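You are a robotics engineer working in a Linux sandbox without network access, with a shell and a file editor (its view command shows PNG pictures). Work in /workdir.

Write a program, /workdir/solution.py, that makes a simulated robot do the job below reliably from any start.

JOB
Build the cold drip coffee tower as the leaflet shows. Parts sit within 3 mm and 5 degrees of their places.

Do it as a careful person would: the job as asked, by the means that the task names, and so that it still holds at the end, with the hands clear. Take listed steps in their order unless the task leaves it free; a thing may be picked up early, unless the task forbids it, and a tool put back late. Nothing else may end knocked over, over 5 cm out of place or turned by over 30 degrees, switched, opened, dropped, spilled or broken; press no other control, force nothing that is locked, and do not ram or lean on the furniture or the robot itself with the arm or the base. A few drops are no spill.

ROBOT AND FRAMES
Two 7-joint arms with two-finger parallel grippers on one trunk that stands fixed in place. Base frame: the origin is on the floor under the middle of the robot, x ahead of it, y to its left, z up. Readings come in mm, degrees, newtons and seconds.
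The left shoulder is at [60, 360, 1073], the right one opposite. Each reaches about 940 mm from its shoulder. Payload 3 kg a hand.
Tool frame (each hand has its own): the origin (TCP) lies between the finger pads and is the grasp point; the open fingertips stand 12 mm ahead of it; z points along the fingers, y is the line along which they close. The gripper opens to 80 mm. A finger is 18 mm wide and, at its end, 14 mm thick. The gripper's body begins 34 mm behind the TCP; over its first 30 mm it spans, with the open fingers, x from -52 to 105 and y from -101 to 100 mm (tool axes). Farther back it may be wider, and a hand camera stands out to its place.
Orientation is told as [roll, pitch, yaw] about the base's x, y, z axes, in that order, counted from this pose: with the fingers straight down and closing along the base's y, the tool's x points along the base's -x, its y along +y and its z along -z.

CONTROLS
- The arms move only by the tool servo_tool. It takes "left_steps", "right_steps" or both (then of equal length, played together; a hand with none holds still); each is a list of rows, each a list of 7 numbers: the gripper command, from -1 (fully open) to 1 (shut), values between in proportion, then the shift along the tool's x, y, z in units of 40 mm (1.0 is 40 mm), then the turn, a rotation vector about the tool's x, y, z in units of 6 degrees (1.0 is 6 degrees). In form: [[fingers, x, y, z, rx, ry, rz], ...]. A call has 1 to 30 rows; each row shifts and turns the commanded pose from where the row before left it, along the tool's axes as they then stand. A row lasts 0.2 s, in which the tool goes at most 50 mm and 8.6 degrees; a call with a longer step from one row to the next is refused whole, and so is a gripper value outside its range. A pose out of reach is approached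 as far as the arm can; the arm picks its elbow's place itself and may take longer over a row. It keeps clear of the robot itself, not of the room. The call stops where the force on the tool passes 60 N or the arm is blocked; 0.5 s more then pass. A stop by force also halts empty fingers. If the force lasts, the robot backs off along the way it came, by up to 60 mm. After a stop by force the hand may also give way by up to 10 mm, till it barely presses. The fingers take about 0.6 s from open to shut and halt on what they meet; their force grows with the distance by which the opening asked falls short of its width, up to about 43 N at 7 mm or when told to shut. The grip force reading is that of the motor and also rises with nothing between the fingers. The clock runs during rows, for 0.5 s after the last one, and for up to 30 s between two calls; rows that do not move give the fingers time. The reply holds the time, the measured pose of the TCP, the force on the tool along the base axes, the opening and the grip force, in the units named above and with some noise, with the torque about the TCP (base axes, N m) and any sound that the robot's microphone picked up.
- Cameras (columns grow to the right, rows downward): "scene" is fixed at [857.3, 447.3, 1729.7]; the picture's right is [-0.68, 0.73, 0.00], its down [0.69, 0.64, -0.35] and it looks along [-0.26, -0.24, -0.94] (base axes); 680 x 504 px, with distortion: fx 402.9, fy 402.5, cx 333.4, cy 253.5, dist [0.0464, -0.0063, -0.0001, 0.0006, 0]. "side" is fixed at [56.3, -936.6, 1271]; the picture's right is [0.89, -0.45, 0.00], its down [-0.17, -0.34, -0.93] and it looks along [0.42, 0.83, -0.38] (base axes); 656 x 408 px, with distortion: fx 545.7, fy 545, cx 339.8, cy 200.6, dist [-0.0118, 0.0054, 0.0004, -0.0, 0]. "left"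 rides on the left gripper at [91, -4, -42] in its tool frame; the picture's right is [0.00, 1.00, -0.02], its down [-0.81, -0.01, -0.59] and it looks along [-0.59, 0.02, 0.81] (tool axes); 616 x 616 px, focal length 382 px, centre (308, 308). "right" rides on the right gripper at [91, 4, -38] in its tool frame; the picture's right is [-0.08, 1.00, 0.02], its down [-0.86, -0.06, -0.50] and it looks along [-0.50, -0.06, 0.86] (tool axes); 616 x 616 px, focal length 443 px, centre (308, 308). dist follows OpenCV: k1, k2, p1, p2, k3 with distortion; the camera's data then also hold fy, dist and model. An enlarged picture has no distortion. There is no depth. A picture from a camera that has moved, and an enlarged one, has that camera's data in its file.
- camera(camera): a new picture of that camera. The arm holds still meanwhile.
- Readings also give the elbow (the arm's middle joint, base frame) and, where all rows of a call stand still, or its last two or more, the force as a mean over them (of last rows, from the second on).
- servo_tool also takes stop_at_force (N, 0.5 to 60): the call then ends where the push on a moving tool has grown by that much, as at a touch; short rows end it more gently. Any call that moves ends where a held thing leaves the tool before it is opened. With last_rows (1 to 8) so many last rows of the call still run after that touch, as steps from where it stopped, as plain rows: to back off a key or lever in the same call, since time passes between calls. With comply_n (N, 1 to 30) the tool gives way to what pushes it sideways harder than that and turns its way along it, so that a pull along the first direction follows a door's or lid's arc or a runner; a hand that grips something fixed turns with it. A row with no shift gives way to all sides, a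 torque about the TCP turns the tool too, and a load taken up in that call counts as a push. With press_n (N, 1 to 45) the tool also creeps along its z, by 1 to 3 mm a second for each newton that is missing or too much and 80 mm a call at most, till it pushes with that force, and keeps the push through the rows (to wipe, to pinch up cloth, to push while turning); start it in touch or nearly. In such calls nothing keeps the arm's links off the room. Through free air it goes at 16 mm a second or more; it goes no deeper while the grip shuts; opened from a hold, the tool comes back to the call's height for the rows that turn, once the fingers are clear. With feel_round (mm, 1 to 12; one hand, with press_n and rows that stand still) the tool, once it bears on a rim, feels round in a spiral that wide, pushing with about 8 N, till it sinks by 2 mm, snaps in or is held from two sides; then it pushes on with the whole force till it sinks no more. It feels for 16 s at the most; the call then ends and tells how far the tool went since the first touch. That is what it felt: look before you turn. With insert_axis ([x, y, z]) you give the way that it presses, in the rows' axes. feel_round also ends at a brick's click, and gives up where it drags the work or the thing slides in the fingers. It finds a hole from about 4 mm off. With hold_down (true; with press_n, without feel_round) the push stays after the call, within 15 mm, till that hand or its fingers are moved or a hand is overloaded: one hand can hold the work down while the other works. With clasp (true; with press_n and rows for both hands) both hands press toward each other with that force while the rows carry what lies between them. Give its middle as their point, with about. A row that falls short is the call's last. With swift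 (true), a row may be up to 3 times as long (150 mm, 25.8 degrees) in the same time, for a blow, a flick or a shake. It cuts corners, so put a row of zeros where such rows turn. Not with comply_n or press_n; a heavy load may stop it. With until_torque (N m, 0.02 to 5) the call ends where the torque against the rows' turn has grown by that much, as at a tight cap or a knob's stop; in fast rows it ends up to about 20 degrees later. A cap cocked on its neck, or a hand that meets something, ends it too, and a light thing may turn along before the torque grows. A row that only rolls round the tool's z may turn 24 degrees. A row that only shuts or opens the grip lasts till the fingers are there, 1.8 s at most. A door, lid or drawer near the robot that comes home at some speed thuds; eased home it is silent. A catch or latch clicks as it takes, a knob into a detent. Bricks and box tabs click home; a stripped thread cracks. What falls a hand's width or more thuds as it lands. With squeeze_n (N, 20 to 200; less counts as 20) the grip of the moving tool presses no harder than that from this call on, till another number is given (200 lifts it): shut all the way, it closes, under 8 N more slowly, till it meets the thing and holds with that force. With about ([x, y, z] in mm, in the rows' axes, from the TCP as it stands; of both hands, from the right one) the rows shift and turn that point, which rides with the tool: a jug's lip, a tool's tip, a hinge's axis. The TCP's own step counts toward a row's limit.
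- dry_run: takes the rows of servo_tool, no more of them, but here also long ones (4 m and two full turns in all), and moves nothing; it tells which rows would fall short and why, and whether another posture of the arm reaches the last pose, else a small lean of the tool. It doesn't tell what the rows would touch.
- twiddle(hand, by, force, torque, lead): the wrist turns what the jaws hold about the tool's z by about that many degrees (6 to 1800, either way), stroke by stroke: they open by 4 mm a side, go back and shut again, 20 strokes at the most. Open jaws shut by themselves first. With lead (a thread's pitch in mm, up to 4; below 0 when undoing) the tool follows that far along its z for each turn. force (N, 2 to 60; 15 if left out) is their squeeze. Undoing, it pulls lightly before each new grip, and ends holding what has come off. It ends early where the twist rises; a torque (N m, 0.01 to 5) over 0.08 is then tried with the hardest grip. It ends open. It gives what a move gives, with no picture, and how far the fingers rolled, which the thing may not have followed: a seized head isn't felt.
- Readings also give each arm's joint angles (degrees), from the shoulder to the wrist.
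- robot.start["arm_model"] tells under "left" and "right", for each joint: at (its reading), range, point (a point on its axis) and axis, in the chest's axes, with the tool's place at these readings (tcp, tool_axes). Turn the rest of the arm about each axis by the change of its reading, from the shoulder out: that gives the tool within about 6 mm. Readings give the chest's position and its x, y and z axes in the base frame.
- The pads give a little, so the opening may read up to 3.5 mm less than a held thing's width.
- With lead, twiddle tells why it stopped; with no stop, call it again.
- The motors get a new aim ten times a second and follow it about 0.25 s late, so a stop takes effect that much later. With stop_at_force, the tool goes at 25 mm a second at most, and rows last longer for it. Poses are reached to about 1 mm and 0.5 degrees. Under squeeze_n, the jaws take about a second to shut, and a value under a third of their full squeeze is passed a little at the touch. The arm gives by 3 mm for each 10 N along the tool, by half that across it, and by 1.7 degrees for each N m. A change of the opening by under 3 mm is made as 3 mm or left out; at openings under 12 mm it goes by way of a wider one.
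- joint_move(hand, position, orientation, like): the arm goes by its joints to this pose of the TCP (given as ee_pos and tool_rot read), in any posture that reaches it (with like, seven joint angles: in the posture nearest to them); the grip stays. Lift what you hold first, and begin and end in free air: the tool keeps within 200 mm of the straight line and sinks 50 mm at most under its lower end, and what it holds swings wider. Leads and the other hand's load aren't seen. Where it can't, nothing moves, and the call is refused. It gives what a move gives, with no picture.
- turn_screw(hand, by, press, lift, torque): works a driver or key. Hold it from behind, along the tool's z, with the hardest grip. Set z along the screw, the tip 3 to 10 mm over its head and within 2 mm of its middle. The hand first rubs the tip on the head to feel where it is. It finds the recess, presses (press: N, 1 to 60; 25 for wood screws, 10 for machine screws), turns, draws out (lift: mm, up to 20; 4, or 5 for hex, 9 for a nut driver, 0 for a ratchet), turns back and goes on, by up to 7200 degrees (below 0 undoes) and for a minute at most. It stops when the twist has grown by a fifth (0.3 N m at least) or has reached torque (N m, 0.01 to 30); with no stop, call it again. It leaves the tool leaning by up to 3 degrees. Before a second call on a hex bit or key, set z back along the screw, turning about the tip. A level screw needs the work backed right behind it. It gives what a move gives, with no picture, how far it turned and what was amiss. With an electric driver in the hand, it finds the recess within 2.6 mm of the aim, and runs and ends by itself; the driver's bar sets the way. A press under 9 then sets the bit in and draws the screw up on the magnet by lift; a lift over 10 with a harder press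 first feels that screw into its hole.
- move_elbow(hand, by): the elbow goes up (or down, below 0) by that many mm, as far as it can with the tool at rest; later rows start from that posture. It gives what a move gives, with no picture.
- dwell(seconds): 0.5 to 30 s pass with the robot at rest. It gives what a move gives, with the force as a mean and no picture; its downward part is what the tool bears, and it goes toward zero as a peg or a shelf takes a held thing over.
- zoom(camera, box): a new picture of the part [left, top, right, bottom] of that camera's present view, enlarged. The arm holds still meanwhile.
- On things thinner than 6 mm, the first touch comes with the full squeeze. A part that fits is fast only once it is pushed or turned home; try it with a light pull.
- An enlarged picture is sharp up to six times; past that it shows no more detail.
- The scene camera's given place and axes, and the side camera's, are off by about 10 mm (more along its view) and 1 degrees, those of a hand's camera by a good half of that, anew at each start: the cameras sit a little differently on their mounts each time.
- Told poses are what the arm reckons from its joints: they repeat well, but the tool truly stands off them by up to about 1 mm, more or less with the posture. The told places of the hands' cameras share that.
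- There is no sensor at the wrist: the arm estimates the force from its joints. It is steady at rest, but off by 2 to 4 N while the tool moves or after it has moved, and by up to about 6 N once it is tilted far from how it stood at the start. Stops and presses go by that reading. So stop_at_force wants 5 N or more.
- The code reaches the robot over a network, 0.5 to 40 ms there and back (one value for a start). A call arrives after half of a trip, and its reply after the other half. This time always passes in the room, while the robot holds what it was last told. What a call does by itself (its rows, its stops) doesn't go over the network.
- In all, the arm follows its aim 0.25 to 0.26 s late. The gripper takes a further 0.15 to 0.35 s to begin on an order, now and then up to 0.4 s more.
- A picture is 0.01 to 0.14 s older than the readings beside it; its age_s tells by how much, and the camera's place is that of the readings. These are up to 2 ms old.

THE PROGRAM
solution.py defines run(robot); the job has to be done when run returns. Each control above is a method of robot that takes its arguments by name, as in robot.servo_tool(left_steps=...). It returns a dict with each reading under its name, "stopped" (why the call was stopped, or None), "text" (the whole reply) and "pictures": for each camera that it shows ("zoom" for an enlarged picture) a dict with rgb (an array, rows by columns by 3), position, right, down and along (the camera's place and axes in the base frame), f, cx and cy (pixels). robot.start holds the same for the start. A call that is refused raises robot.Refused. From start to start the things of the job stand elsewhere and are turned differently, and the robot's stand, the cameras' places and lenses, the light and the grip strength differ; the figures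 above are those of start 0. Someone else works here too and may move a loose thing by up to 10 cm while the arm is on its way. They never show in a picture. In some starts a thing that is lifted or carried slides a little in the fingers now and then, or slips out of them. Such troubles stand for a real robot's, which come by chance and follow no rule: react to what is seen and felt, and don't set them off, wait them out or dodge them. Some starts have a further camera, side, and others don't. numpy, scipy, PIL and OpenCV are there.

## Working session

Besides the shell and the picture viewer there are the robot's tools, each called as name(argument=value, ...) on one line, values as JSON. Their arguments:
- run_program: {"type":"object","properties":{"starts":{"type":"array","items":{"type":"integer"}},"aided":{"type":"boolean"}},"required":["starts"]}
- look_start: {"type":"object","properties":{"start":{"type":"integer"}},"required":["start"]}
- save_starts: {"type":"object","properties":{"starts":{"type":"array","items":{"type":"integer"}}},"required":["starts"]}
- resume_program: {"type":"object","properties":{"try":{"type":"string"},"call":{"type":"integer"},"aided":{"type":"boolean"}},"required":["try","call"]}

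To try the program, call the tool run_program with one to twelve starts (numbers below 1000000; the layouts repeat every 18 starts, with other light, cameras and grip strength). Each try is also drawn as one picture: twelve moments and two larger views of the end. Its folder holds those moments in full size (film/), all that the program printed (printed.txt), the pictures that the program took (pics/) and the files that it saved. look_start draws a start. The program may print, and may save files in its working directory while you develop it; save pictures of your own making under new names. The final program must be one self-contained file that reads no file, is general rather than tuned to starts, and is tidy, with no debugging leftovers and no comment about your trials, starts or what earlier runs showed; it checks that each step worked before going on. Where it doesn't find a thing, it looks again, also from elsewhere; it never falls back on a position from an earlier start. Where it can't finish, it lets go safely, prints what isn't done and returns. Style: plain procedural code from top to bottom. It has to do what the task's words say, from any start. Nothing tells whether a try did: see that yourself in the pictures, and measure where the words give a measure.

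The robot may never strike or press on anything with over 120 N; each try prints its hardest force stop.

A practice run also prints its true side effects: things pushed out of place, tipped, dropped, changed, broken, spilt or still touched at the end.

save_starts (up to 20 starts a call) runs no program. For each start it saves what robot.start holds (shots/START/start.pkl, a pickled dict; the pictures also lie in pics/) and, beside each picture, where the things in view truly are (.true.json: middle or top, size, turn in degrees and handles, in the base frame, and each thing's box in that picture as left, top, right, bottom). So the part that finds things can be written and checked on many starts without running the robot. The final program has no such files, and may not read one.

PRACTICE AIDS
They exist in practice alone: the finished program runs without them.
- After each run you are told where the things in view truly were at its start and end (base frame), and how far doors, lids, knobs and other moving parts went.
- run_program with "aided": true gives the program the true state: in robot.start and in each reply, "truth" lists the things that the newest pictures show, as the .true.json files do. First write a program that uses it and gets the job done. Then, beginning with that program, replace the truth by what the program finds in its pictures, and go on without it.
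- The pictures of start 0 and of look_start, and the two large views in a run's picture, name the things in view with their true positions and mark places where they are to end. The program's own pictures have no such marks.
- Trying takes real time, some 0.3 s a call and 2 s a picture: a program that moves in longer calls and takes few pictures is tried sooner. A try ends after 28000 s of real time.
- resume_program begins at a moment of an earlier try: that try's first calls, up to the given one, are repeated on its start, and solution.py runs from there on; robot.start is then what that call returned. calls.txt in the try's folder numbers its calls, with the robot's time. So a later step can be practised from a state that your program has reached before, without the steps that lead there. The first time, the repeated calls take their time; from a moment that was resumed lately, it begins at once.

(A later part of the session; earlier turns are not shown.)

```bash
cd /workdir && cp solution.py /tmp/solution_039.py && ls runs/039_start179 runs/039_start173 && ls runs/039_start179/pics | wc -l && sed -n 1,5p runs/039_start179/calls.txt | cut -c1-200; cat src/dev.py
```

```text
runs/039_start173:
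calls.txt
film
film.png
pics
printed.txt
solution.py

runs/039_start179:
calls.txt
film
film.png
pics
printed.txt
solution.py
346
1 2.1 s joint_move
2 3.9 s servo_tool
3 5.0 s joint_move
4 6.1 s dwell
5 6.1 s camera


# ---- dev wrapper
import pickle as _pk, time as _tm, sys as _sys, traceback as _tb, copy as _cp
np.set_printoptions(suppress=True, precision=1, linewidth=200, legacy='1.25')
_L = dict(fits=[], pics=0, states=[], path=[])
def _wrap(name):
    def deco(f):
        g = globals()[name]; globals()[name] = lambda *a, **k: f(g, *a, **k)
    return deco
def _strip(v): return SimpleNamespace(**{k: x for k, x in vars(v).items() if k not in ('rgb', 'features', 'free')})
@_wrap('look')
def _(g, *a, **k):
    v = g(*a, **k); v.n = _L['pics']; _L['pics'] += 1; _L.setdefault('views', []).append(_strip(v)); _L['views'][-1].reply = {k: x for k, x in W.reply.items() if k not in ('pictures', 'text', 'arm_model')}; return v
@_wrap('fit')
def _(g, views, items, others, spread, pivot=None):
    r = g(views, items, others, spread, pivot)
    if W.post and _sys._getframe(2).f_code.co_name not in ('locate', '<listcomp>', '<genexpr>') or _sys._getframe(3).f_code.co_name == 'sight_joint':
        _L['fits'].append(([_strip(v) for v in views], items, list(others), spread, pivot, r.items))
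        print('   fit#%d' % (len(_L['fits']) - 1), items[0].kind, [v.camera[0] + str(v.n) for v in views], 'sh %.2f n %d' % (r.share, r.count), r.change[:6])
    return r
@_wrap('command')
def _(g, c, **k):
    try: return g(c, **k)
    finally: _logc(c)
def _logc(c):
    _L['path'].append((c, W.reply['clock'], [angles_now(h) for h in HANDS], [W.reply[h + '_gripper_width'] for h in HANDS], [W.reply[h + '_ft_force'] for h in HANDS], [W.reply[h + '_torque'] for h in HANDS]))
    x = ' '.join(l for l in W.reply['text'].split('\n') if not l.startswith(('left_', 'right_', 'chest', 'clock', 'hardest', 'stops so')) and 'joints allow' not in l)
    if x and 'changed by as much as was asked' not in x or 'sound' in x: print('   !', c, W.reply['clock'], x[:250])
    _L['path'][-1] += (x,)
@_wrap('glide')
def _(g, hand, target, step=12.0, force=None):
    a = tool_now(hand); f = np.array(W.reply[hand + '_ft_force']); r = g(hand, target, step, force); b = tool_now(hand)
    if _sys._getframe(2).f_code.co_name != 'settle': print('   glide', hand[0], W.reply['clock'], _sys._getframe(2).f_code.co_name, (target - a)[:3, 3], 'left', (target - b)[:3, 3], '%.1f' % length(turn_between(b, target)), 'dF', W.reply[hand + '_ft_force'] - f, 'w', W.reply[hand + '_gripper_width'], 'HIT' * r)
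    return r
@_wrap('swing')
def _(g, hand, q, *a):
    r = g(hand, q, *a)
    if W.post: print('   swing', hand[0], W.reply['clock'], tool_now(hand)[:3, 3].round(), q.round(), 'dq %.0f' % abs(q - angles_now(hand)).max(), 'w', W.reply[hand + '_gripper_width'], 'STOPPED' * r, 'REFUSED %d' % a if a else '')
    return r
@_wrap('grip')
def _(g, name, move):
    r = g(name, move); print('   grip', name, '%.1f' % move.grasp.width, W.reply[move.hand + '_gripper_width'], W.reply[move.hand + '_gripper_force'], r); return r
def _desc(m):
    p = m.grasp.pose; return '%s[%d,%d,%d t%d %s w%d]%.1f' % (m.hand[0], *p[:3, 3], 180.4 - lean(p), '^' if p[2, 0] > .01 else 'v' if p[2, 0] < -.01 else '-', m.grasp.width, m.cost)
def _state(): return _cp.deepcopy({k: v for k, v in vars(W).items() if k not in ('robot', 'arms', 'reply', 'lens', 'inward', 'to_doubt', 'to_clutter')} | {'reply': {k: v for k, v in W.reply.items() if k != 'pictures'}})
for _n in ('pick', 'hand_over', 'place', 'lay_down'):
    @_wrap(_n)
    def _(g, name, move, *a, _n=_n):
        _L['states'].append((_n, name, move, _state()))
        print(_n.upper(), name, _desc(move), 't', W.reply['clock'], 'state', len(_L['states']) - 1, 'call', W.robot.n); return g(name, move, *a)
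def _true(name):
    it = W.items[name]; c = ball(it)[0]
    T = [t for t in _L.get('truth', []) if it.kind in t['name']]
    return min(T, key=lambda t: length(t['centre'] - c)) if T else None
def note(tag, name, move):
    seat = seat_of(name) @ move.turn; it = W.items[name]; t = _true(name); b = _true('base')
    print(' ', tag, name, 'off', (ball(it)[0] - ball(moved(it, seat))[0]) @ W.items['base'].pose[:3, :3], 'ang %.1f' % misfit(name, seat)[1],
          '' if not (t and b) else ('TRUE err', ball(it)[0] - t['centre'], 'tilt', t['tilt'], 'foot %.1f' % ((t['foot_top_z'][0] - b['foot_top_z'][0]) / _L['tall'])))
class _Robot:
    def __init__(s, r): s.r = r; s.start = r.start; s.Refused = r.Refused; s.n = 0
    def __getattr__(s, k):
        def f(**a):
            o = getattr(s.r, k)(**a); s.n += 1
            if k in ('camera', 'zoom') and o.get('truth'):
                T = o['truth']['things'] if isinstance(o['truth'], dict) else o['truth']
                _L.setdefault('truths', {})[_L['pics']] = T
                _L['truth'] = T + [t for t in _L.get('truth', []) if t['name'] not in [u['name'] for u in T]]
                for t in T:
                    if 'upright' in t['name']: _L['tall'] = max(t['size']) / 231
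            return o
        return f
@_wrap('survey')
def _(g):
    d = g(); print('SURVEY table %.1f wide %.3f tall %.3f' % (W.table, W.wide, W.tall), {k[:8]: ball(v)[0][:2].round().tolist() for k, v in W.items.items()}, d); return d
@_wrap('run')
def _(g, robot):
    import io, contextlib
    out = io.StringIO()
    with contextlib.redirect_stdout(out):
        try: g(_Robot(robot))
        except Exception: print('CRASH', _tb.format_exc())
    open('dev.txt', 'w').write(out.getvalue()); _L['end'] = _state(); _L['room'] = {k: getattr(W, k, None) for k in ('inward', 'to_doubt', 'to_clutter', 'lens')}
    _L['start'] = {k: v for k, v in robot.start.items() if k != 'pictures'}
    _pk.dump(_L, open('dev.pkl', 'wb'))
    print([l[:110] for l in out.getvalue().split('\n') if l and not l.startswith((' ', 'PICK', 'HAND_', 'PLACE', 'SURVEY', 'before', 'after'))][-5:])
PATIENCE = 11
@_wrap('sight_joint')
def _(g, name, hand):
    a = (inverse(seat_of(name)) @ W.items[name].pose)[:3, 3]; g(name, hand); b = inverse(seat_of(name)) @ W.items[name].pose
    print('   joint', a, '->', b[:3, 3], 'lean %.1f' % lean(b))

@_wrap('feel_down')
def _(g, hand):
    a = tool_now(hand); g(hand); print('   FEEL', (tool_now(hand) - a)[:3, 3], W.reply['clock'])
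@_wrap('likeliest')
def _(g, views, name, guesses):
    _L.setdefault('searches', []).append(([_strip(v) for v in views], name, guesses, _state(), _L.get('truth')))
    r = g(views, name, guesses); t = _true(name)
    print('   LIKELIEST#%d' % (len(_L['searches']) - 1), name, [v.camera[0] + str(v.n) for v in views], 'sh %.2f n %d' % (r.share, r.count), ball(r.items[0])[0], 'lean %.0f' % lean(r.items[0].pose), t and (t['centre'], t['tilt'])); return r
@_wrap('locate')
def _(g, views, kind, others, side):
    r = g(views, kind, others, side)
    if not W.post: print('   locate', kind, '%.2f %d' % (r.share, r.count))
    return r
@_wrap('is_missed')
def _(g, fits):
    r = g(fits); n = sum(f.count for f in fits)
    if _sys._getframe(2).f_code.co_name != 'sight_joint': print('   check', fits[0].items[0].kind, '%.2f' % (sum(f.share * f.count for f in fits) / max(n, 1)), n, 'MISSED' * bool(r))
    return r
@_wrap('set_opening')
def _(g, hand, opening):
    g(hand, opening); print('   opening', hand[0], '%.1f' % opening, W.reply[hand + '_gripper_width'])
```

View /workdir/runs/039_start179/film.png

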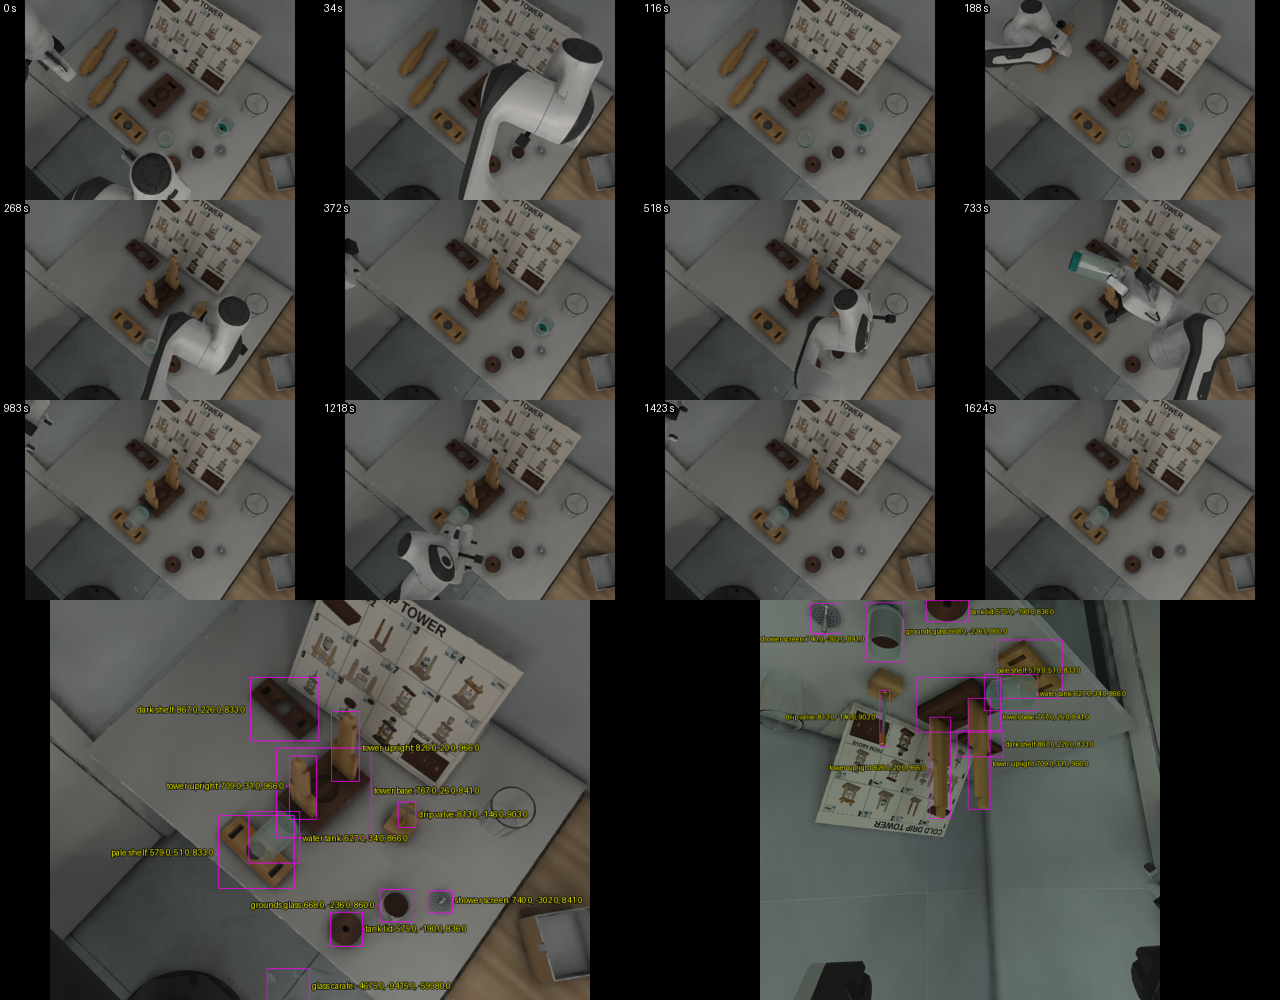

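```bash
cd /workdir && cat src/7_sight.py src/6_moves.py
```

```text
# ---------------------------------------------------------------------------------------------
# Keeping track of where things are
# ---------------------------------------------------------------------------------------------

# The left hand's survey poses, which the right hand mirrors: x, y, height, roll, pitch and yaw.
SURVEY = [(540, 300, 0, 0, 5, 15), (690, 300, -20, 5, 14, 0), (670, 280, -30, 15, 0, -65),
          (540, 70, 0, 0, -18, 0), (620, 80, -20, 0, 12, 0), (620, -10, -30, -20, 0, 55)]

# How far a part may have moved in the fingers, and the share of its edges from which a thing counts as seen.
PLAY = [1.6, 0.5, 1.6, 0.8, 2.5, 0.8]
SEEN = 0.35


def swing_to(hand, position, orientation):
    tool = frame(Rotation.from_euler("xyz", orientation, degrees=True).as_matrix(), position) @ DOWN
    angles = angles_now(hand)[None]
    for _ in range(2):
        angles = solve(hand, tool[None], angles, ease=0.3)[0]
    swing(hand, angles[0])


def aim_scene_camera():
    """Find the table's colour in the scene camera, and that camera's true pose from the parts that it shows."""
    parts = kit_without()
    middles = np.array([ball(item)[0] for item in parts])
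    view = look("scene")
    table = W.random.dirichlet(np.full(len(parts), 0.2), (60, 60)) @ middles
    colours, seen = plan_layers([view], on_level(table[..., :2], W.table), lambda view: view.rgb)
    W.white["scene"] = np.median(colours[seen > 0], axis=0)
    pivot = shift(*middles.mean(axis=0))
    for spread in ([14, 14, 12, 0.3, 0.3, 0.8], [3, 3, 8, 0.8, 0.8, 0.3]):
        seen = max((fit([view], parts, [], spread, pivot) for _ in range(2)), key=lambda result: result.share)
        W.scene = view.pose = inverse(motion_of(seen.change, pivot)) @ view.pose


def aim_post_camera(hand):
    """Find from the parts that it shows how a hand's camera is truly aimed at its post."""
    view = look(hand)
    seen = fit([view], kit_without(), [], [1, 1, 1, 0.4, 0.4, 0.3], view.pose)
    W.post_aim[hand] = inverse(motion_of(seen.change * (seen.share > SEEN), view.pose))


def distance_to(mask):
    """Signed distances on the floor plan to the marked cells."""
    if not mask.any():
        return np.full(mask.shape, 1000.0)
    return FLOOR_CELL * (ndimage.distance_transform_edt(~mask) - ndimage.distance_transform_edt(mask))


def chart_room(views):
    """Chart the patch that the kit covers, the doubtful room beside and behind it, and any coloured clutter."""
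    kit, ground = kit_without(), on_level(FLOOR_PLAN, W.table + 50)
    edges = np.vstack([rim_points(item, 10) for item in kit])[:, :2]
    rim = ConvexHull(edges).equations
    W.inward = -(FLOOR_PLAN @ rim[:, :2].T + rim[:, 2]).max(axis=2)
    furnished = FLOOR_PLAN[..., 0] > edges[:, 0].min()
    front = np.cumsum(W.inward > 0, axis=0) < (W.inward > 0).any(axis=0)
    W.to_doubt = distance_to(furnished & ~front & (W.inward < -50))
    layers, seen = plan_layers(views, ground)
    for view, free in zip(views, seen):
        eye = view.pose[:3, 3]
        bare = (render(kit + [W.leaflet], eye, unit(ground.reshape(-1, 3) - eye))[1] == 1).all(axis=1)
        free *= ndimage.binary_erosion(bare.reshape(free.shape))
    coloured = plan_picture(length(layers[..., 1:]) > 0.14 + 0.3 * layers[..., 0], seen) > 0.5
    W.to_clutter = distance_to(furnished & ~front & ndimage.binary_opening(coloured, np.ones((2, 2))))


def survey():
    """Look over the table with both hands, and find the kit and what stands round it. Lists the parts in doubt."""
    height, views = np.mean([tool_now(hand)[2, 3] for hand in HANDS]) + 90, []
    swing_to("right", (400, -330, height), (0, 0, 0))
    for hand, side in SIDES.items():
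        set_opening(hand, 54)
        for x, y, z, roll, pitch, yaw in SURVEY:
            swing_to(hand, (x, 80 + side * y, height + z), (side * roll, pitch, side * yaw))
            command("dwell", seconds=0.6)
            views.append(look(hand))
        swing_to(hand, (400, side * 330, height), (0, 0, 0))
    marks = calibrate(views)
    find_table(views)
    measure_kit(views)
    W.leaflet = find_leaflet(marks)
    doubtful = []
    for name in ["base", *UPRIGHTS, "pale shelf", "dark shelf", "valve holder", "tank lid", "grounds glass",
                 "water tank", "carafe", "shower screen"]:
        kind = "upright" if name in UPRIGHTS else name
        seen = locate(views, kind, kit_without(), RESTS[kind][0])
        W.items[name] = seen.items[0]
        if seen.share < SEEN:
            doubtful.append(name)
    W.items["drip valve"] = part("drip valve", W.items["valve holder"].pose @ shift(z=4 * W.tall))
    chart_room(views)
    W.fixtures = [W.leaflet, *room_limits()]
    choose_posts()
    for hand in HANDS:
        travel(hand, W.post[hand])
    command("dwell", seconds=0.6)
    aim_scene_camera()
    for hand in HANDS:
        aim_post_camera(hand)
    return doubtful


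def misfit(name, pose):
    """How far a part's middle is from where it would be in a pose, and by what angle it is turned from it."""
    item = W.items[name]
    angle = lean(inverse(pose) @ item.pose) if item.solids[0].round else length(turn_between(pose, item.pose))
    return length(ball(item)[0] - ball(moved(item, pose))[0]), angle


def correct(names, motion):
    """Move what is believed of things."""
    W.items.update({name: moved(W.items[name], motion @ W.items[name].pose) for name in names})
    for hand, hold in W.held.items():
        hold.pose = inverse(W.items[hold.name].pose) @ tool_now(hand)


def refit(views, name, spread, pivot=None, beyond=0.0):
    """Set a part where the views show it, if that is beyond so much from where it was. Tells whether they do."""
    seen = best_fit(views, [W.items[name]], kit_without(name), spread, pivot)
    if seen.share > SEEN and max(misfit(name, seen.items[0].pose)) >= beyond:
        correct([name], seen.items[0].pose @ inverse(W.items[name].pose))
    return seen.share > SEEN


def is_missed(fits):
    """Whether views that should show a thing plainly do not."""
    counts = [seen.count for seen in fits]
    return sum(counts) > 80 and np.average([seen.share for seen in fits], weights=counts) < SEEN


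def sight_joint(name, hand):
    """Measure a part against the tower with all three cameras.

    Each camera is a little off, so a view is trusted mainly for how the two lie to each other in it.
    """
    item, step = W.items[name], STEPS[W.items[name].kind]
    gate = seat_of(name) @ shift(z=step.gates[-1] * W.tall * (over_seat(name) > 8))
    middle, across = ball(item)[0], max(max(solid.a, solid.b) for solid in item.solids)
    spot, radius = (middle + gate[:3, 3]) / 2, length(middle - gate[:3, 3]) / 2 + max(across, 35) + 30
    views = [look(camera, spot, radius) for camera in (hand, other(hand), "scene")]
    pivot, play = (tool_now(hand), PLAY) if hand in W.held else (shift(*middle), [2.5] * 6)
    refit(views, name, play, pivot, beyond=3)
    mates = [key for key in W.built if W.items[key].kind in step.mates and key != name]
    normal, pull = np.diag(np.r_[2, 2, 0.7, 0.01, 0.01, 1.5, play, [0.7] * 3, [2.0] * 6] ** -2.0), np.zeros(21)
    pull[2] = normal[2, 2] * (W.table - W.items["base"].pose[2, 3])
    for body, (label, names, centre, spread) in enumerate((("tower", mates, gate, [3, 3, 2, 0, 0, 1.5]),
                                                           (name, [name], pivot, [2.2, 2.2, 2.2, 1.5, 1.5, 1]))):
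        fits = [fit([view], [W.items[key] for key in names], kit_without(*names), spread, centre) for view in views]
        if is_missed(fits) and not (body and hand in W.held):
            raise Setback(f"the {label} is not where it should be")
        for number in np.flatnonzero([seen.share > SEEN and seen.count > 15 for seen in fits]):
            seen, mix = fits[number], np.eye(6, 21, 6 * body)
            mix[:3, 12 + 3 * number:15 + 3 * number] = centre[:3, :3].T
            ray = np.r_[(inverse(centre) @ views[number].pose)[:3, 3], 0, 0, 0]
            doubt = np.eye(6) * (0.2 / seen.share) ** 2 + np.outer(ray, ray) * 0.012 ** 2
            soften = mix.T @ np.linalg.inv(np.eye(6) + seen.normal[:6, :6] @ doubt)
            normal, pull = normal + soften @ seen.normal[:6, :6] @ mix, pull + soften @ seen.pull[:6]
    change = np.linalg.solve(normal, pull)
    correct([key for key in W.built if key != name], motion_of(change[:6], gate))
    correct([name], motion_of(change[6:12], pivot))


def sight_tower():
    """Set the tower where the free cameras show it, and list the parts of it that they miss in their places."""
    stand_back()
    base = W.items["base"]
    views = [look(camera, base.pose[:3, 3] + 150 * UP, 240) for camera in (*HANDS, "scene") if camera not in W.held]
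    seen = best_fit(views, [W.items[name] for name in W.built], kit_without(*W.built), sliding("base", 3, 2))
    if seen.share > SEEN:
        correct(W.built, seen.items[0].pose @ inverse(base.pose))
    return [name for name in W.built
            if is_missed([fit([view], [W.items[name]], kit_without(name), [1.2] * 6) for view in views])]


def stand_back():
    """Take the empty hands to their posts, and open them so that their cameras see past the fingers."""
    for hand in sorted(HANDS, key=lambda hand: -tool_now(hand)[2, 3]):
        if hand not in W.held:
            travel(hand, W.post[hand])
            set_opening(hand, 80)


def look_at(spot, earlier):
    """A view of a spot by an empty hand, from a side from which the earlier views do not show it."""
    hand = max((hand for hand in HANDS if hand not in W.held), key=lambda hand: SIDES[hand] * (spot[1] - 50))
    if not W.held:
        travel(other(hand), W.post[other(hand)])
    eyes = spot + W.random.uniform(260, 340, (300, 1)) * unit(W.random.normal((-0.3, 0, 1), (0.45, 0.55, 0), (300, 3)))
    sides, obstacles = unit(eyes - spot), surroundings() + robot_now(other(hand))
    stale = sum(np.exp(-4 * length(sides - unit(view.pose[:3, 3] - spot)) ** 2) for view in earlier)
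    in_front = [item for item in obstacles if length(ball(item)[0] - spot) > 20]
    hidden = np.isfinite(render(in_front, spot + 10 * UP, sides)[0])
    angles = viewpoint(hand, eyes, spot, lambda _: 4 * stale + 6 * hidden, obstacles)
    if angles is not None:
        travel(hand, angles)
        command("dwell", seconds=0.5)
    return look(hand)


def squared(name, item):
    """A part in the pose, of those that look alike, that is nearest to its seat's or has a level y axis."""
    if item.solids[0].round and 20 < lean(item.pose) < 160:
        level = unit(np.cross(UP, item.pose[:3, 2]))
        return moved(item, frame(np.c_[np.cross(level, item.pose[:3, 2]), level, item.pose[:3, 2]], item.pose[:3, 3]))
    alike = item.pose @ symmetries(item.kind, 1)
    return moved(item, min(alike, key=lambda pose: length(turn_between(seat_of(name), pose))))


def likeliest(views, name, guesses):
    """The best fit of a part near one of the guessed poses or anywhere on the table, perhaps leaning on something."""
    item, others = W.items[name], kit_without(name)
    views = [masked(view, others + [W.leaflet]) for view in views]
    starts = [locate(views, item.kind, others, side) for side in RESTS[item.kind]]
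    starts += [fit(views, [moved(item, pose)], others, [spread] * 6) for pose in guesses for spread in (2, 8)]
    fits = [fit(views, start.items, others, [1.5] * 6) for start in starts]
    inward = on_floor_plan(W.inward, np.array([ball(seen.items[0])[0] for seen in fits]))
    return fits[np.argmax([merit(seen) for seen in fits] * np.exp(np.minimum(inward, 0) / 500))]


def first_guesses(name):
    """Where a part may be besides lying on the table: in its seat or holder, or where it was unless in mid air."""
    item = W.items[name]
    if name in ORDER and length((item.pose - seat_of(name))[:2, 3]) < 60:
        return [item.pose, seat_of(name)]
    guesses = [item.pose] if under_table(item) > -35 else []
    return guesses + [W.items["valve holder"].pose @ shift(z=4 * W.tall)] * (name == "drip valve")


def search(name):
    """Look for a part round where it was last, and then all over the table, until it is clearly seen."""
    item, views, guesses, lead = W.items[name], [look("scene")], first_guesses(name), []
    spots = [ball(item)[0][:2]] * 2 + [W.random.choice(FLOOR_PLAN[W.inward > 0]) for _ in range(5)]
    for spot in spots:
        views.append(look_at(np.r_[spot, W.table + 20], views))
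        glimpsed = likeliest(views[:1] + views[1:][-3:], name, guesses + lead).items[0]
        views.append(look_at(ball(glimpsed)[0], views))
        seen = likeliest(views[:1] + views[-2:], name, guesses + [glimpsed.pose])
        found, lead = seen.items[0], [seen.items[0].pose]
        if seen.share > 0.5 and seen.count > 60 and length(ball(found)[0] - ball(glimpsed)[0]) < 80:
            pose = shift(z=max(under_table(found), 0)) @ (squared(name, found) if name in ORDER else found).pose
            return correct(W.built if name == "base" else [name], pose @ inverse(item.pose))
    raise Setback(f"the {name} is nowhere to be seen")


# ---------------------------------------------------------------------------------------------
# Moving and looking
# ---------------------------------------------------------------------------------------------

class Setback(Exception):
    """A step went wrong in a way that another attempt may mend."""


def command(control, **arguments):
    """Run a control, keep its readings and move held parts along. Tells whether it was stopped."""
    W.reply = getattr(W.robot, control)(**arguments)
    stopped = W.reply["stopped"] or ""
    for hand, hold in W.held.items():
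        W.items[hold.name] = moved(W.items[hold.name], tool_now(hand) @ inverse(hold.pose))
        if W.reply[hand + "_gripper_width"] < 1 or "left the tool" in stopped:
            raise Setback(f"the {W.held.pop(hand).name} slipped out of the fingers")
    return bool(stopped) or "leant on" in W.reply["text"]


def set_opening(hand, opening):
    W.grip[hand] = float(np.clip(1 - opening / 40, -1, 1))
    command("servo_tool", **{hand + "_steps": [[W.grip[hand], 0, 0, 0, 0, 0, 0]] * 4})


def glide(hand, target, step=12.0, force=None):
    """Move the tool straight to a pose, by so much a row. Tells whether it met something on the way."""
    start = tool_now(hand)
    way, spin = target[:3, 3] - start[:3, 3], turn_between(start, target)
    count = int(max(length(way) / step, length(spin) / 2)) + 1
    rows = [np.r_[W.grip[hand], way @ (start @ turn(*spin * k / count))[:3, :3] / count / 40, spin / count / 6].tolist()
            for k in range(count)]
    guard = {"stop_at_force": force} if force else {}
    return any(command("servo_tool", **{hand + "_steps": rows[k:k + 30]}, **guard) for k in range(0, count, 30))


def settle(hand, target):
    """Bring the tool exactly to a pose close by. The joints stick and slip, so each correction is a partial one."""
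    for _ in range(6):
        tool = tool_now(hand)
        way, spin = target[:3, 3] - tool[:3, 3], turn_between(tool, target)
        if length(way * (1, 1, 0.4)) < 0.3 and length(spin) < 0.2:
            break
        share = 1.0 if length(way) > 1.2 or length(spin) > 0.7 else 0.6
        glide(hand, shift(*share * way) @ tool @ turn(*share * spin), 4)


def feel_down(hand):
    """Press a held part lightly on the rim on which it has landed, and feel round for the opening."""
    command("servo_tool", **{hand + "_steps": [[W.grip[hand], 0, 0, 0, 0, 0, 0]] * 5}, press_n=8, feel_round=4,
            insert_axis=(-UP @ tool_now(hand)[:3, :3]).tolist())


def swing(hand, angles, halvings=3):
    """Move an arm by its joints to a posture, in shorter stages where the robot refuses. Tells if it was stopped."""
    tool = tool_at(hand, angles)
    with warnings.catch_warnings():
        warnings.simplefilter("ignore")  # At a pitch of 90 degrees, any split between roll and yaw will do.
        orientation = Rotation.from_matrix((tool @ DOWN)[:3, :3]).as_euler("xyz", degrees=True)
    try:
        return command("joint_move", hand=hand, position=tool[:3, 3].tolist(), orientation=orientation.tolist(),
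                       like=angles.tolist())
    except W.robot.Refused:
        if not halvings:
            return glide(hand, tool, 5, force=10)
        return any(swing(hand, stage, halvings - 1) for stage in ((angles_now(hand) + angles) / 2, angles))


def travel(hand, goal):
    """Take an arm through free air to a posture."""
    obstacles = surroundings(*(hold.name for hold in W.held.values() if hold.hand == hand)) + robot_now(other(hand))
    for _ in range(5):
        if is_at(hand, goal):
            return
        for angles in find_route(hand, goal, obstacles):
            before = angles_now(hand)
            if swing(hand, angles):
                swing(hand, before)
                raise Setback("the arm was stopped on its way")
    raise Setback("there is no free route")


def look(camera, spot=None, radius=None):
    """A view from a camera: all that it sees, or enlarged to a sphere round a spot."""
    lens, whole = W.lens[camera], spot is None
    size = np.array(lens["rgb"].shape[1::-1])
    if not whole:
        local = apply(inverse(tool_now(camera) @ mount(camera) if camera in HANDS else W.scene), [spot])[0]
        local[2] = max(local[2], 1)
        half = max(lens["f"] * radius * length(local) / local[2] ** 2, size[0] / 12)
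        middle = np.clip(lens["f"] * local[:2] / local[2] + (lens["cx"], lens["cy"]), half, size - half)
        whole = half > 0.45 * size.min()
    if whole and camera in HANDS:
        return make_view(W.robot.camera(camera=camera)["pictures"][camera], camera)
    corners = np.r_[0, 0, size] if whole else np.r_[middle - half, middle + half].astype(int)
    return make_view(W.robot.zoom(camera=camera, box=corners.tolist())["pictures"]["zoom"], camera)


def viewpoint(hand, eyes, spot, dislike, obstacles):
    """The best posture in which a hand's camera looks from one of the eye points at a spot, or None."""
    along = unit(spot - eyes)
    right = unit(np.cross(W.random.normal(size=eyes.shape), along))
    cameras = np.array([frame(np.c_[x, np.cross(z, x), z], eye) for x, z, eye in zip(right, along, eyes)])
    tools = cameras @ turn(x=-6) @ inverse(mount(hand))
    costs, angles = judge_paths(hand, tools[:, None], np.full(len(tools), 80.0), obstacles)
    costs = costs + dislike(tools[:, :3, 3])
    return angles[costs.argmin()] if np.isfinite(costs.min()) else None


def choose_posts():
    """For each hand, a posture out of the way from which it watches the tower."""
    tower = W.items["base"].pose[:3, 3] + 170 * UP
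    for hand, side in zip(HANDS, (1, -1)):
        def in_the_way(places):
            return (np.maximum(380 - length((places - tower)[:, :2]), 0) / 40 + np.maximum(places[:, 0] - 380, 0) / 100
                    + np.maximum(330 - side * places[:, 1], 0) / 100)

        eyes = W.random.uniform((280, 220, W.table + 280), (500, 440, W.table + 480), (400, 3)) * (1, side, 1)
        W.post[hand] = viewpoint(hand, eyes, tower, in_the_way, surroundings())


def room_limits():
    """The robot's own stand, and the left side of the room beyond the kit: a wall, a door and its lever."""
    wall = shift(400, max(530, 150 + max(ball(item)[0][1] for item in W.items.values())))
    stand = [thing([drum(110, 600, 1180)], shift(60, side * 360)) for side in (-1, 1)]
    return stand + [thing([box(90, 120, 0, 1900), box(190, 520, 0, 760)], shift()),
                    *(thing([box(900, 100, 0, 2000)], wall @ turn(z=skew) @ shift(y=100)) for skew in (0, 6)),
                    thing([box(130, 60, 190, 380)], wall @ shift(z=W.table))]
```

```bash
cd /workdir && awk '$2>225 && $2<380' runs/039_start179/calls.txt | tr '\n' ';' | cut -c1-4000; ls runs/039_start179/pics | grep png | sed -n 40,80p | tr '\n' ' '; ls runs/039_start179/film
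```

```text
135 226.2 s joint_move;136 227.6 s joint_move;137 228.9 s joint_move;138 230.2 s joint_move;139 231.5 s joint_move;140 232.8 s servo_tool;141 234.4 s joint_move;142 236.1 s joint_move;143 237.8 s joint_move;144 240.0 s joint_move;145 241.0 s dwell;146 241.1 s zoom;147 241.4 s zoom;148 242.0 s zoom;149 243.8 s servo_tool;150 245.6 s servo_tool;151 247.1 s joint_move;152 248.7 s joint_move;153 250.2 s joint_move;154 251.8 s joint_move;155 253.5 s servo_tool;156 253.6 s zoom;157 253.6 s zoom;158 253.7 s zoom;159 254.5 s zoom;160 256.2 s joint_move;161 257.8 s joint_move;162 259.3 s joint_move;163 260.4 s dwell;164 260.4 s camera;165 268.3 s joint_move;166 270.9 s joint_move;167 273.4 s joint_move;168 274.4 s dwell;169 274.5 s camera;170 282.4 s joint_move;171 284.1 s joint_move;172 285.7 s joint_move;173 286.8 s dwell;174 286.8 s camera;175 295.4 s joint_move;176 296.9 s joint_move;177 298.4 s joint_move;178 299.9 s joint_move;179 300.9 s dwell;180 300.9 s camera;181 309.0 s joint_move;182 310.7 s joint_move;183 312.2 s joint_move;184 313.4 s joint_move;185 314.5 s joint_move;186 315.6 s joint_move;187 316.6 s joint_move;188 317.9 s joint_move;189 318.9 s joint_move;190 319.9 s dwell;191 320.0 s camera;192 328.0 s joint_move;193 329.9 s joint_move;194 331.2 s joint_move;195 332.3 s joint_move;196 333.4 s joint_move;197 335.1 s joint_move;198 336.7 s joint_move;199 339.0 s joint_move;200 341.1 s joint_move;201 342.1 s dwell;202 342.1 s camera;203 350.2 s joint_move;204 352.5 s joint_move;205 354.1 s joint_move;206 355.8 s joint_move;207 357.8 s joint_move;208 359.0 s joint_move;209 360.7 s joint_move;210 362.4 s joint_move;211 363.4 s dwell;212 363.4 s camera;213 370.8 s joint_move;214 372.5 s joint_move;215 373.6 s joint_move;216 374.8 s joint_move;217 376.4 s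 joint_move;218 377.9 s joint_move;219 379.4 s joint_move;
135_zoom.png 136_zoom.png 147_left.png 148_zoom.png 149_zoom.png 152_left.png 153_zoom.png 154_zoom.png 170_zoom.png 171_zoom.png 172_zoom.png 181_zoom.png 182_zoom.png 183_zoom.png 184_zoom.png 189_right.png 195_right.png 201_right.png 208_right.png 220_left.png 232_right.png 243_left.png 254_right.png 261_zoom.png 262_zoom.png 263_zoom.png 271_zoom.png 272_zoom.png 273_zoom.png 274_zoom.png 284_right.png 293_right.png 296_right.png 303_right.png 312_left.png 322_right.png 327_zoom.png 330_right.png 331_zoom.png 332_zoom.png 342_right.png 00_0s.png
01_34s.png
02_116s.png
03_188s.png
04_268s.png
05_372s.png
06_518s.png
07_733s.png
08_983s.png
09_1218s.png
10_1423s.png
11_1624s.png
```

```bash
cd /workdir && cp /tmp/src_i/8_job.py /tmp/8_job_notes.py && diff /tmp/8_job_notes.py src/8_job.py; cat src/5_plan.py
```

```text
137d136
<         note("before release", name, move)
165d163
<     note("after release", name, move)
# ---------------------------------------------------------------------------------------------
# Choosing hands and grasps
# ---------------------------------------------------------------------------------------------

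# In the leaflet's order: the height of each part's seat over the table, the heights over that seat
# at which it enters a close fit, and the parts that it fits into.
STEPS = {
    "upright": SimpleNamespace(height=7.6, gates=[20.4], mates=["base", "upright"]),
    "carafe": SimpleNamespace(height=23.6, gates=[5], mates=["base", "upright"]),
    "pale shelf": SimpleNamespace(height=122.3, gates=[116.3, 96.3], mates=["upright"]),
    "grounds glass": SimpleNamespace(height=124.3, gates=[12], mates=["pale shelf"]),
    "shower screen": SimpleNamespace(height=166.3, gates=[20], mates=["grounds glass", "pale shelf"]),
    "dark shelf": SimpleNamespace(height=218.5, gates=[20], mates=["upright"]),
    "water tank": SimpleNamespace(height=220.5, gates=[12], mates=["dark shelf"]),
    "drip valve": SimpleNamespace(height=212.5, gates=[96, 16], mates=["water tank", "dark shelf"]),
    "tank lid": SimpleNamespace(height=301.5, gates=[39, 7], mates=["drip valve", "water tank", "dark shelf"]),
}

UPRIGHTS = ["first upright", "second upright"]
ORDER = UPRIGHTS + list(STEPS)[1:]

# How far the tool is lifted and drawn back just before a grasp, and after letting go.
NEAR, AWAY = (18, 8), (10, 80)

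SLANTS, TILTS = range(-45, 46, 15), range(-90, 91, 15)


def grasp(place, width, tilt, cost=0.0):
    """A grasp with the pads' middle at a place in the part's frame, closing along its y and tilted about it."""
    return SimpleNamespace(pose=place @ DOWN @ turn(y=tilt) @ shift(z=-3), width=width, cost=cost)


def pad_drop(tilt):
    """How far the lowest corner of a tilted pad lies under its middle."""
    return 9 * np.cos(np.radians(tilt)) + 8.75 * abs(np.sin(np.radians(tilt)))


def lying_grasps(holds):
    """Across a slim part as it lies on the table. A hold is its place, width, height over the table and cost."""
    return [grasp(shift(z=z * W.tall) @ turn(y=90) @ shift(z=pad_drop(tilt) + 1.2 - height * W.wide) @ turn(z=yaw),
                  width * W.wide, tilt, cost + (tilt / 50) ** 2)
            for z, width, height, cost in holds for yaw in (0, 180) for tilt in SLANTS]


def upright_grasps():
    """Across an upright, or by its faces."""
    across = lying_grasps(((65, 60, 6, 0.4), (95, 60, 6, 0), (135, 34, 6, 1), (195, 34, 6, 3)))
    return across + [grasp(shift(z=z * W.tall) @ turn(z=90), 12 * W.wide, tilt, cost)
                     for z, cost in ((100, 0), (145, 0.5), (205, 1)) for tilt in TILTS[::2]]


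def shelf_grasps(kind):
    """Across a shelf, from its hole to an end or a side, or by its faces."""
    hole, grasps = SHAPES[kind][0].holes[-1].a * W.wide, []
    for tilt in SLANTS:
        height, cost = pad_drop(tilt) + 1.2, (tilt / 50) ** 2
        grasps += [grasp(shift(x * W.wide, 0, height), 60 * W.wide, tilt, cost + abs(x) / 50)
                   for x in (-68, -35, 0, 35, 68)]
        inner = np.sqrt(hole ** 2 - (8.75 / np.cos(np.radians(tilt))) ** 2)
        grasps += [grasp(turn(z=yaw) @ shift(0, side * (outer + inner) / 2, height), outer - inner, tilt, cost + 2.5)
                   for yaw, outer in ((90, 80 * W.wide), (0, 30 * W.wide)) for side in (-1, 1)]
    faces = ((73, 0, -30), (73, 0, 0), (73, 0, 30), (73, 23, 45), (-73, 23, 135),
             *itertools.product((-33, 33), (21,), (60, 90, 120)))
    return grasps + [grasp(shift(x * W.wide, y * W.wide, 7 * W.tall) @ turn(z=yaw) @ turn(y=90) @ turn(z=roll),
                           14 * W.tall, 0) for x, y, yaw in faces for roll in (-90, 90)]


def round_grasps(kind):
    """Across a round part, from above or from the side."""
    if kind == "shower screen":
        return [grasp(shift(z=20.3 * W.tall + pad_drop(tilt) - abs(tilt) / 30), 7 * W.wide, tilt, (tilt / 30) ** 2)
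                for tilt in TILTS]
    if kind == "tank lid":
        return [grasp(shift(z=7.5 * W.tall + pad_drop(tilt)), 62 * W.wide, tilt, (tilt / 70) ** 2) for tilt in TILTS]
    holds = {"carafe": [(30, 60, 0.5)], "grounds glass": [(52, 54, 0), (24, 54, 0.5)],
             "water tank": [(76, 62, 0), (40, 62, 0.5)], "drip valve": [(118, 12, 0), (65, 6, 0.5)]}[kind]
    grasps = [grasp(shift(z=z * W.tall), width * W.wide, tilt, cost) for z, width, cost in holds for tilt in TILTS]
    if kind == "carafe":
        # By the neck, clear of the shoulder. Only the fingers' thin ends may fit between the uprights.
        grasps += [grasp(shift(short * np.sign(tilt), 0, 67 * W.tall + pad_drop(tilt)), 48.6 * W.wide, tilt, short / 6)
                   for tilt in TILTS for short in (0, 2.5, 5) if abs(tilt) > 40 or not short]
    return grasps + lying_grasps(((118, 12, 6.2, 1), (70, 6, 7.8, 1.5)) if kind == "drip valve" else ())


def overturned_grasps(kind):
    """Across a round part from below, for one that has fallen over."""
    z, width = {"carafe": (14, 60), "grounds glass": (21, 54), "shower screen": (1.5, 45), "water tank": (21, 62),
                "drip valve": (16, 10), "tank lid": (7.5, 62)}[kind]
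    return [grasp(shift(z=z * W.tall), width * W.wide, 180 + tilt, 1) for tilt in TILTS]


def grasps_of(item):
    """The grasps in which the open hand clears the part itself."""
    grasps = (upright_grasps() if item.kind == "upright" else
              shelf_grasps(item.kind) if item.kind.endswith("shelf") else round_grasps(item.kind))
    if item.solids[0].round and lean(item.pose) > 60:
        grasps += overturned_grasps(item.kind)
    spheres = np.hstack(hand_spheres("left", np.array([option.pose for option in grasps]), open_for(grasps)))
    clear = gaps(spheres, [moved(item, np.eye(4))]) > 1.5
    return [option for option, free in zip(grasps, clear) if free and option.width < 76]


def symmetries(kind, step=15):
    """The turns that leave a part as it is."""
    return np.array([turn(z=yaw) for yaw in range(0, 360, step if SHAPES[kind][0].round else 180)])


def open_for(grasps, spare=8):
    return np.array([min(max(option.width, 8) + spare, 80) for option in grasps])


def spare_in_seat(name):
    """How much wider than a part the fingers are reckoned with at its seat. The uprights yield a little."""
    return -2 if name == "carafe" else 3


def raised(poses, height, back=0.0):
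    """Tool poses lifted and drawn back along the tool."""
    return shift(z=height) @ poses @ shift(z=-back)


def seat_of(name):
    height = STEPS[W.items[name].kind].height * W.tall
    return W.items["base"].pose @ shift(W.sides.get(name, 0) * SLOT * W.wide, 0, height)


def over_seat(name):
    return W.items[name].pose[2, 3] - seat_of(name)[2, 3]


def on_tower(name):
    """Whether a part is somewhere on the way down into its seat."""
    off = inverse(seat_of(name)) @ W.items[name].pose
    return length(off[:2, 3]) < 16 and -5 < off[2, 3] < hover_height(W.items[name].kind) and lean(off) < 20


def kit_without(*names):
    return [item for name, item in W.items.items() if name not in names]


def surroundings(*names):
    return kit_without(*names) + W.fixtures


def obstacles_for(hand, name):
    """What is in a hand's way while it handles a part and the other hand watches."""
    angles = W.post[other(hand)]
    return surroundings(name) + robot_things(other(hand), tool_at(other(hand), angles), angles, 80)


def best_turns(hand, grasps, turns, costs, ends):
    """For each grasp, the cheapest of its symmetric turns."""
    best = costs.reshape(len(grasps), -1).argmin(axis=1)
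    return [SimpleNamespace(hand=hand, grasp=option, turn=turns[k], cost=costs[row * len(turns) + k] + option.cost / 2,
                            angles=ends[row * len(turns) + k]) for row, (option, k) in enumerate(zip(grasps, best))]


def pick_options(hand, name, grasps, places):
    """For each grasp, the best way to take a part with it, on the way to the posture in which it is placed."""
    item = W.items[name]
    turns = symmetries(item.kind)
    tools = np.concatenate([item.pose @ turns @ option.pose for option in grasps])
    stations = ((0, 0), (3, 25), AWAY) if on_tower(name) else ((0, 0), (50, 0), NEAR, (45, 35))
    paths = np.stack([raised(tools, *station) for station in stations], axis=1)
    openings = np.repeat(open_for(grasps, spare_in_seat(name) if on_tower(name) else 8), len(turns))
    costs, ends = judge_paths(hand, paths, openings, obstacles_for(hand, name))
    onward = np.repeat([move.angles if np.isfinite(move.cost) else EASY_POSTURE for move in places], len(turns), axis=0)
    return best_turns(hand, grasps, turns, costs + (span(ends, onward) / 120) ** 2, ends)


def hover_height(kind):
    return STEPS[kind].gates[0] * W.tall + 6


def crowding(tools, widths):
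    """The cost of the fingers' thick backs coming close to the uprights, which have a little play in their slots."""
    back = np.array([(x, min(18.1 - 0.36 * z, 26.3), z, 0) for x in (-10, 10) for z in range(-34, 11)])
    spheres = np.hstack([carried(tools @ [turn(z=yaw) @ shift(y=width / 2) for width in widths], back)
                         for yaw in (0, 180)])
    gap = gaps(spheres, [W.items[name] for name in UPRIGHTS])
    return np.where(gap < -2, np.inf, 12 * np.maximum(-gap, 0) ** 2)


def place_options(hand, name, grasps, spot):
    """For each grasp, the best way to put a part into its seat, or down on a spot of the table if one is given."""
    item = W.items[name]
    turns = symmetries(item.kind)
    seat, hover = (seat_of(name), hover_height(item.kind)) if spot is None else (spot, 20)
    tools = np.concatenate([seat @ turns @ option.pose for option in grasps])
    stations = (0, 0), (3, 25), AWAY, (hover / 2, 0), (hover, 0), (hover + 10, 30), (hover + 25, 80)
    paths = np.stack([raised(tools, *station) for station in stations], axis=1)
    openings = np.repeat(open_for(grasps, spare_in_seat(name)), len(turns))
    costs, ends = judge_paths(hand, paths, openings, obstacles_for(hand, name))
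    live, spheres = np.flatnonzero(np.isfinite(costs)), spheres_in([moved(item, seat)])
    for station in (-2, -1) if len(live) else ():
        load = carried(paths[live, station] @ inverse(tools[live]), spheres)
        costs[live] += tightness(gaps(load, surroundings(name)), 4) / 2
    if name == "carafe" and len(live):
        costs[live] += crowding(tools[live], openings[live] + 2)
    return best_turns(hand, grasps, turns, costs, ends)


def cheapest(options, count):
    return sorted((option for option in options if np.isfinite(option.cost)), key=lambda option: option.cost)[:count]


def pairings(kind, giver, given, grasps):
    """For each grasp, its cheapest turn in which the other hand can take the part from the giver."""
    turns, taker = symmetries(kind, 45), other(giver)
    tools = np.concatenate([inverse(given.pose) @ turns @ option.pose for option in grasps])
    opening, openings = open_for([given])[0], np.repeat(open_for(grasps), len(turns))
    in_the_way = wrist_things(giver) + finger_things(-1, opening) + finger_things(1, opening)
    gap = np.min([gaps(np.hstack(hand_spheres(taker, poses, openings)), in_the_way)
                  for poses in (tools, tools @ shift(z=-40), shift(z=40) @ tools)], axis=0)
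    costs = 2 * tightness(gap, 4) + 4 * np.maximum(tools[:, 2, 2], 0) ** 2
    return best_turns(taker, grasps, turns, costs, tools)


def meeting(name, giver, given, taken):
    """Where in the air two hands best meet with these grasps: the giver's and the taker's postures and the cost."""
    item, taker, count = W.items[name], other(giver), 300
    level = item.solids[0].round and lean(item.pose) < 30
    rotations = Rotation.from_quat(W.random.normal(size=(count, 4)) * ((0, 0, 1, 1) if level else 1))
    places = W.random.uniform((450, -200, W.table + 110), (760, 260, W.table + 400), (3 * count, 3))
    places = places[np.argsort(peril(name, places) + W.random.uniform(0, 2.5, 3 * count))[:count]]
    poses = np.array([frame(rotation, place) for rotation, place in zip(rotations.as_matrix(), places)])
    poses = poses @ shift(*-ball(moved(item, np.eye(4)))[0])
    offers, takes = poses @ given.pose, poses @ taken.turn @ taken.grasp.pose
    opening = np.full(count, 80.0)
    giving = judge_paths(giver, np.stack([offers @ shift(z=-60), offers], axis=1), opening, surroundings(name))
    taking = judge_paths(taker, np.stack([takes, takes @ shift(z=-60)], axis=1), opening, surroundings(name))
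    load = carried(poses, spheres_in([moved(item, np.eye(4))]))
    room = np.minimum(gaps(load, surroundings(name)), heights(load))
    found, costs = [], giving[0] + taking[0] + 2 * peril(name, places) + 2 * tightness(room, 15)
    for k in np.argsort(costs)[:5]:
        cost = costs[k]
        for first, second, angles, across in ((giver, taker, giving[1][k], taking[1][k]),
                                              (taker, giver, taking[1][k], giving[1][k])):
            body = robot_things(first, (offers if first == giver else takes)[k], angles, 80)
            cost += 2 * tightness(gaps(arm_spheres(second, across[None]), body), 15)[0]
        postures = {"offer": giving[1][k], "angles": taking[1][k]}
        found.append(SimpleNamespace(**{**vars(taken), **postures, "cost": cost / 2}))
    return min(found, key=lambda option: option.cost)


def letdowns(move):
    """How often this hand and much the same grasp have been tried in vain in the present step."""
    return sum(tried.hand == move.hand and length((tried.grasp.pose - move.grasp.pose) @ (0, 0, -30, 1)) < 12
               for tried in W.tried)


def plan(name, spot=None):
    """The cheapest way to get a part to its seat or a spot, as a pick, any handovers and the placing, and its cost."""
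    item = W.items[name]
    grasps = grasps_of(item)
    picks, places, ways = {}, {}, []
    for hand in HANDS:
        own = [W.held[hand]] if hand in W.held else []
        places[hand] = place_options(hand, name, own + grasps, spot)
        picks[hand] = ([SimpleNamespace(hand=hand, grasp=option, cost=0.0) for option in own] if W.held else
                       pick_options(hand, name, grasps, places[hand]))
        ways += zip(picks[hand], places[hand])

    def total(way):
        return sum(move.cost + 0.8 * letdowns(move) for move in way) + 1.5 * (len(way) - 2) if way else np.inf

    best = min(ways, key=total)
    if on_tower(name) and not W.held and spot is None:
        return ((best[0], best[0]) if np.isfinite(total(best)) else ()), 0.0
    for handovers in (1, 2):
        if total(best) < 3 + 3 * handovers:
            break
        ways = []
        for hand in HANDS:
            ends = cheapest(places[other(hand) if handovers == 1 else hand], 14 if handovers == 1 else 4)
            backward = [pairings(item.kind, hand, end.grasp, grasps) for end in ends if handovers == 2]
            for pick in cheapest(picks[hand], 12 // handovers if ends else 0):
                if handovers == 1:
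                    passes = pairings(item.kind, hand, pick.grasp, [end.grasp for end in ends])
                    ways += [(pick, taken, end) for taken, end in zip(passes, ends)]
                    continue
                passes = pairings(item.kind, hand, pick.grasp, grasps)
                ways += [(pick, taken,
                          SimpleNamespace(hand=hand, grasp=end.grasp, turn=inverse(back.turn), cost=back.cost), end)
                         for end, backs in zip(ends, backward) for taken, back in zip(passes, backs)]
        for way in sorted(ways, key=total)[:6]:
            if total(way) + handovers < total(best):
                met = [meeting(name, before.hand, before.grasp, taken) for before, taken in zip(way, way[1:-1])]
                for move, taken in zip(met, way[1:]):
                    move.cost += taken.cost
                best = min(best, (way[0], *met, way[-1]), key=total)
    return (best if np.isfinite(total(best)) else ()), total(best)


def cost_in_turn(name, pose):
    """What it will cost to install a part from a pose, once the parts before it are in place."""
    items, held = W.items, W.held
    W.items = {**items, **{key: moved(items[key], seat_of(key)) for key in ORDER[:ORDER.index(name)]}}
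    W.items[name], W.held = moved(items[name], pose), {}
    cost = plan(name)[1]
    W.items, W.held = items, held
    return cost


def free_spots(name):
    """Poses in which a part could rest on the table, the roomiest first."""
    item = resting(W.items[name].kind, RESTS[W.items[name].kind][0])
    poses = np.array([shift(*cell) @ turn(z=W.random.uniform(0, 360)) @ item.pose
                      for cell in W.random.choice(FLOOR_PLAN[W.inward > 30], 500)])
    spheres = carried(poses, spheres_in([moved(item, np.eye(4))]))
    to_edge = (on_floor_plan(W.inward, spheres) - spheres[..., 3]).min(axis=1)
    room = np.minimum(gaps(spheres, surroundings(name)), to_edge)
    spots = []
    for k in np.argsort(-room):
        if room[k] > 12 and all(length(poses[k, :3, 3] - spot[:3, 3]) > 40 for spot in spots):
            spots.append(poses[k])
    return spots[:14]


def plan_relay(name, cost):
    """A spot on the table by way of which a part is installed for less than this cost, and the way there."""
    best, spots = (None, ()), [(cost_in_turn(name, spot), spot) for spot in free_spots(name)]
    for onward, spot in sorted(spots, key=lambda pair: pair[0]):
        if onward + 4 < cost:
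            way, there = plan(name, spot)
            if there + onward + 3 < cost:
                cost, best = there + onward + 3, (spot, way)
    return best


def order_uprights():
    """Name the uprights, and give them their slots, in the order that is easiest."""
    lying, choices = [W.items[name] for name in UPRIGHTS], []
    for pair, side in itertools.product((lying, lying[::-1]), (-1, 1)):
        W.items.update(zip(UPRIGHTS, pair))
        W.sides = dict(zip(UPRIGHTS, (side, -side)))
        choices.append((sum(min(cost_in_turn(name, W.items[name].pose), 30) for name in UPRIGHTS), pair, W.sides))
    _, pair, W.sides = min(choices, key=lambda choice: choice[0])
    W.items.update(zip(UPRIGHTS, pair))
```

```bash
cd /workdir && cat > /tmp/m.py <<'E'
import sys
from PIL import Image, ImageDraw
d=sys.argv[1]; names=sys.argv[3:]; S=400
im=Image.new('RGB',(4*S,S*((len(names)+3)//4)))
for i,n in enumerate(names):
    p=Image.open(f'{d}/pics/{n}.png').convert('RGB'); p.thumbnail((S,S)); ImageDraw.Draw(p).text((3,3),n,fill=(255,255,0)); im.paste(p,(S*(i%4),S*(i//4)))
im.save(sys.argv[2])
E
python3 /tmp/m.py runs/039_start179 /tmp/a.png 170_zoom 171_zoom 172_zoom 184_zoom 189_right 195_right 201_right 208_right 220_left 232_right 243_left 254_right
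```

```text
(no output)
```

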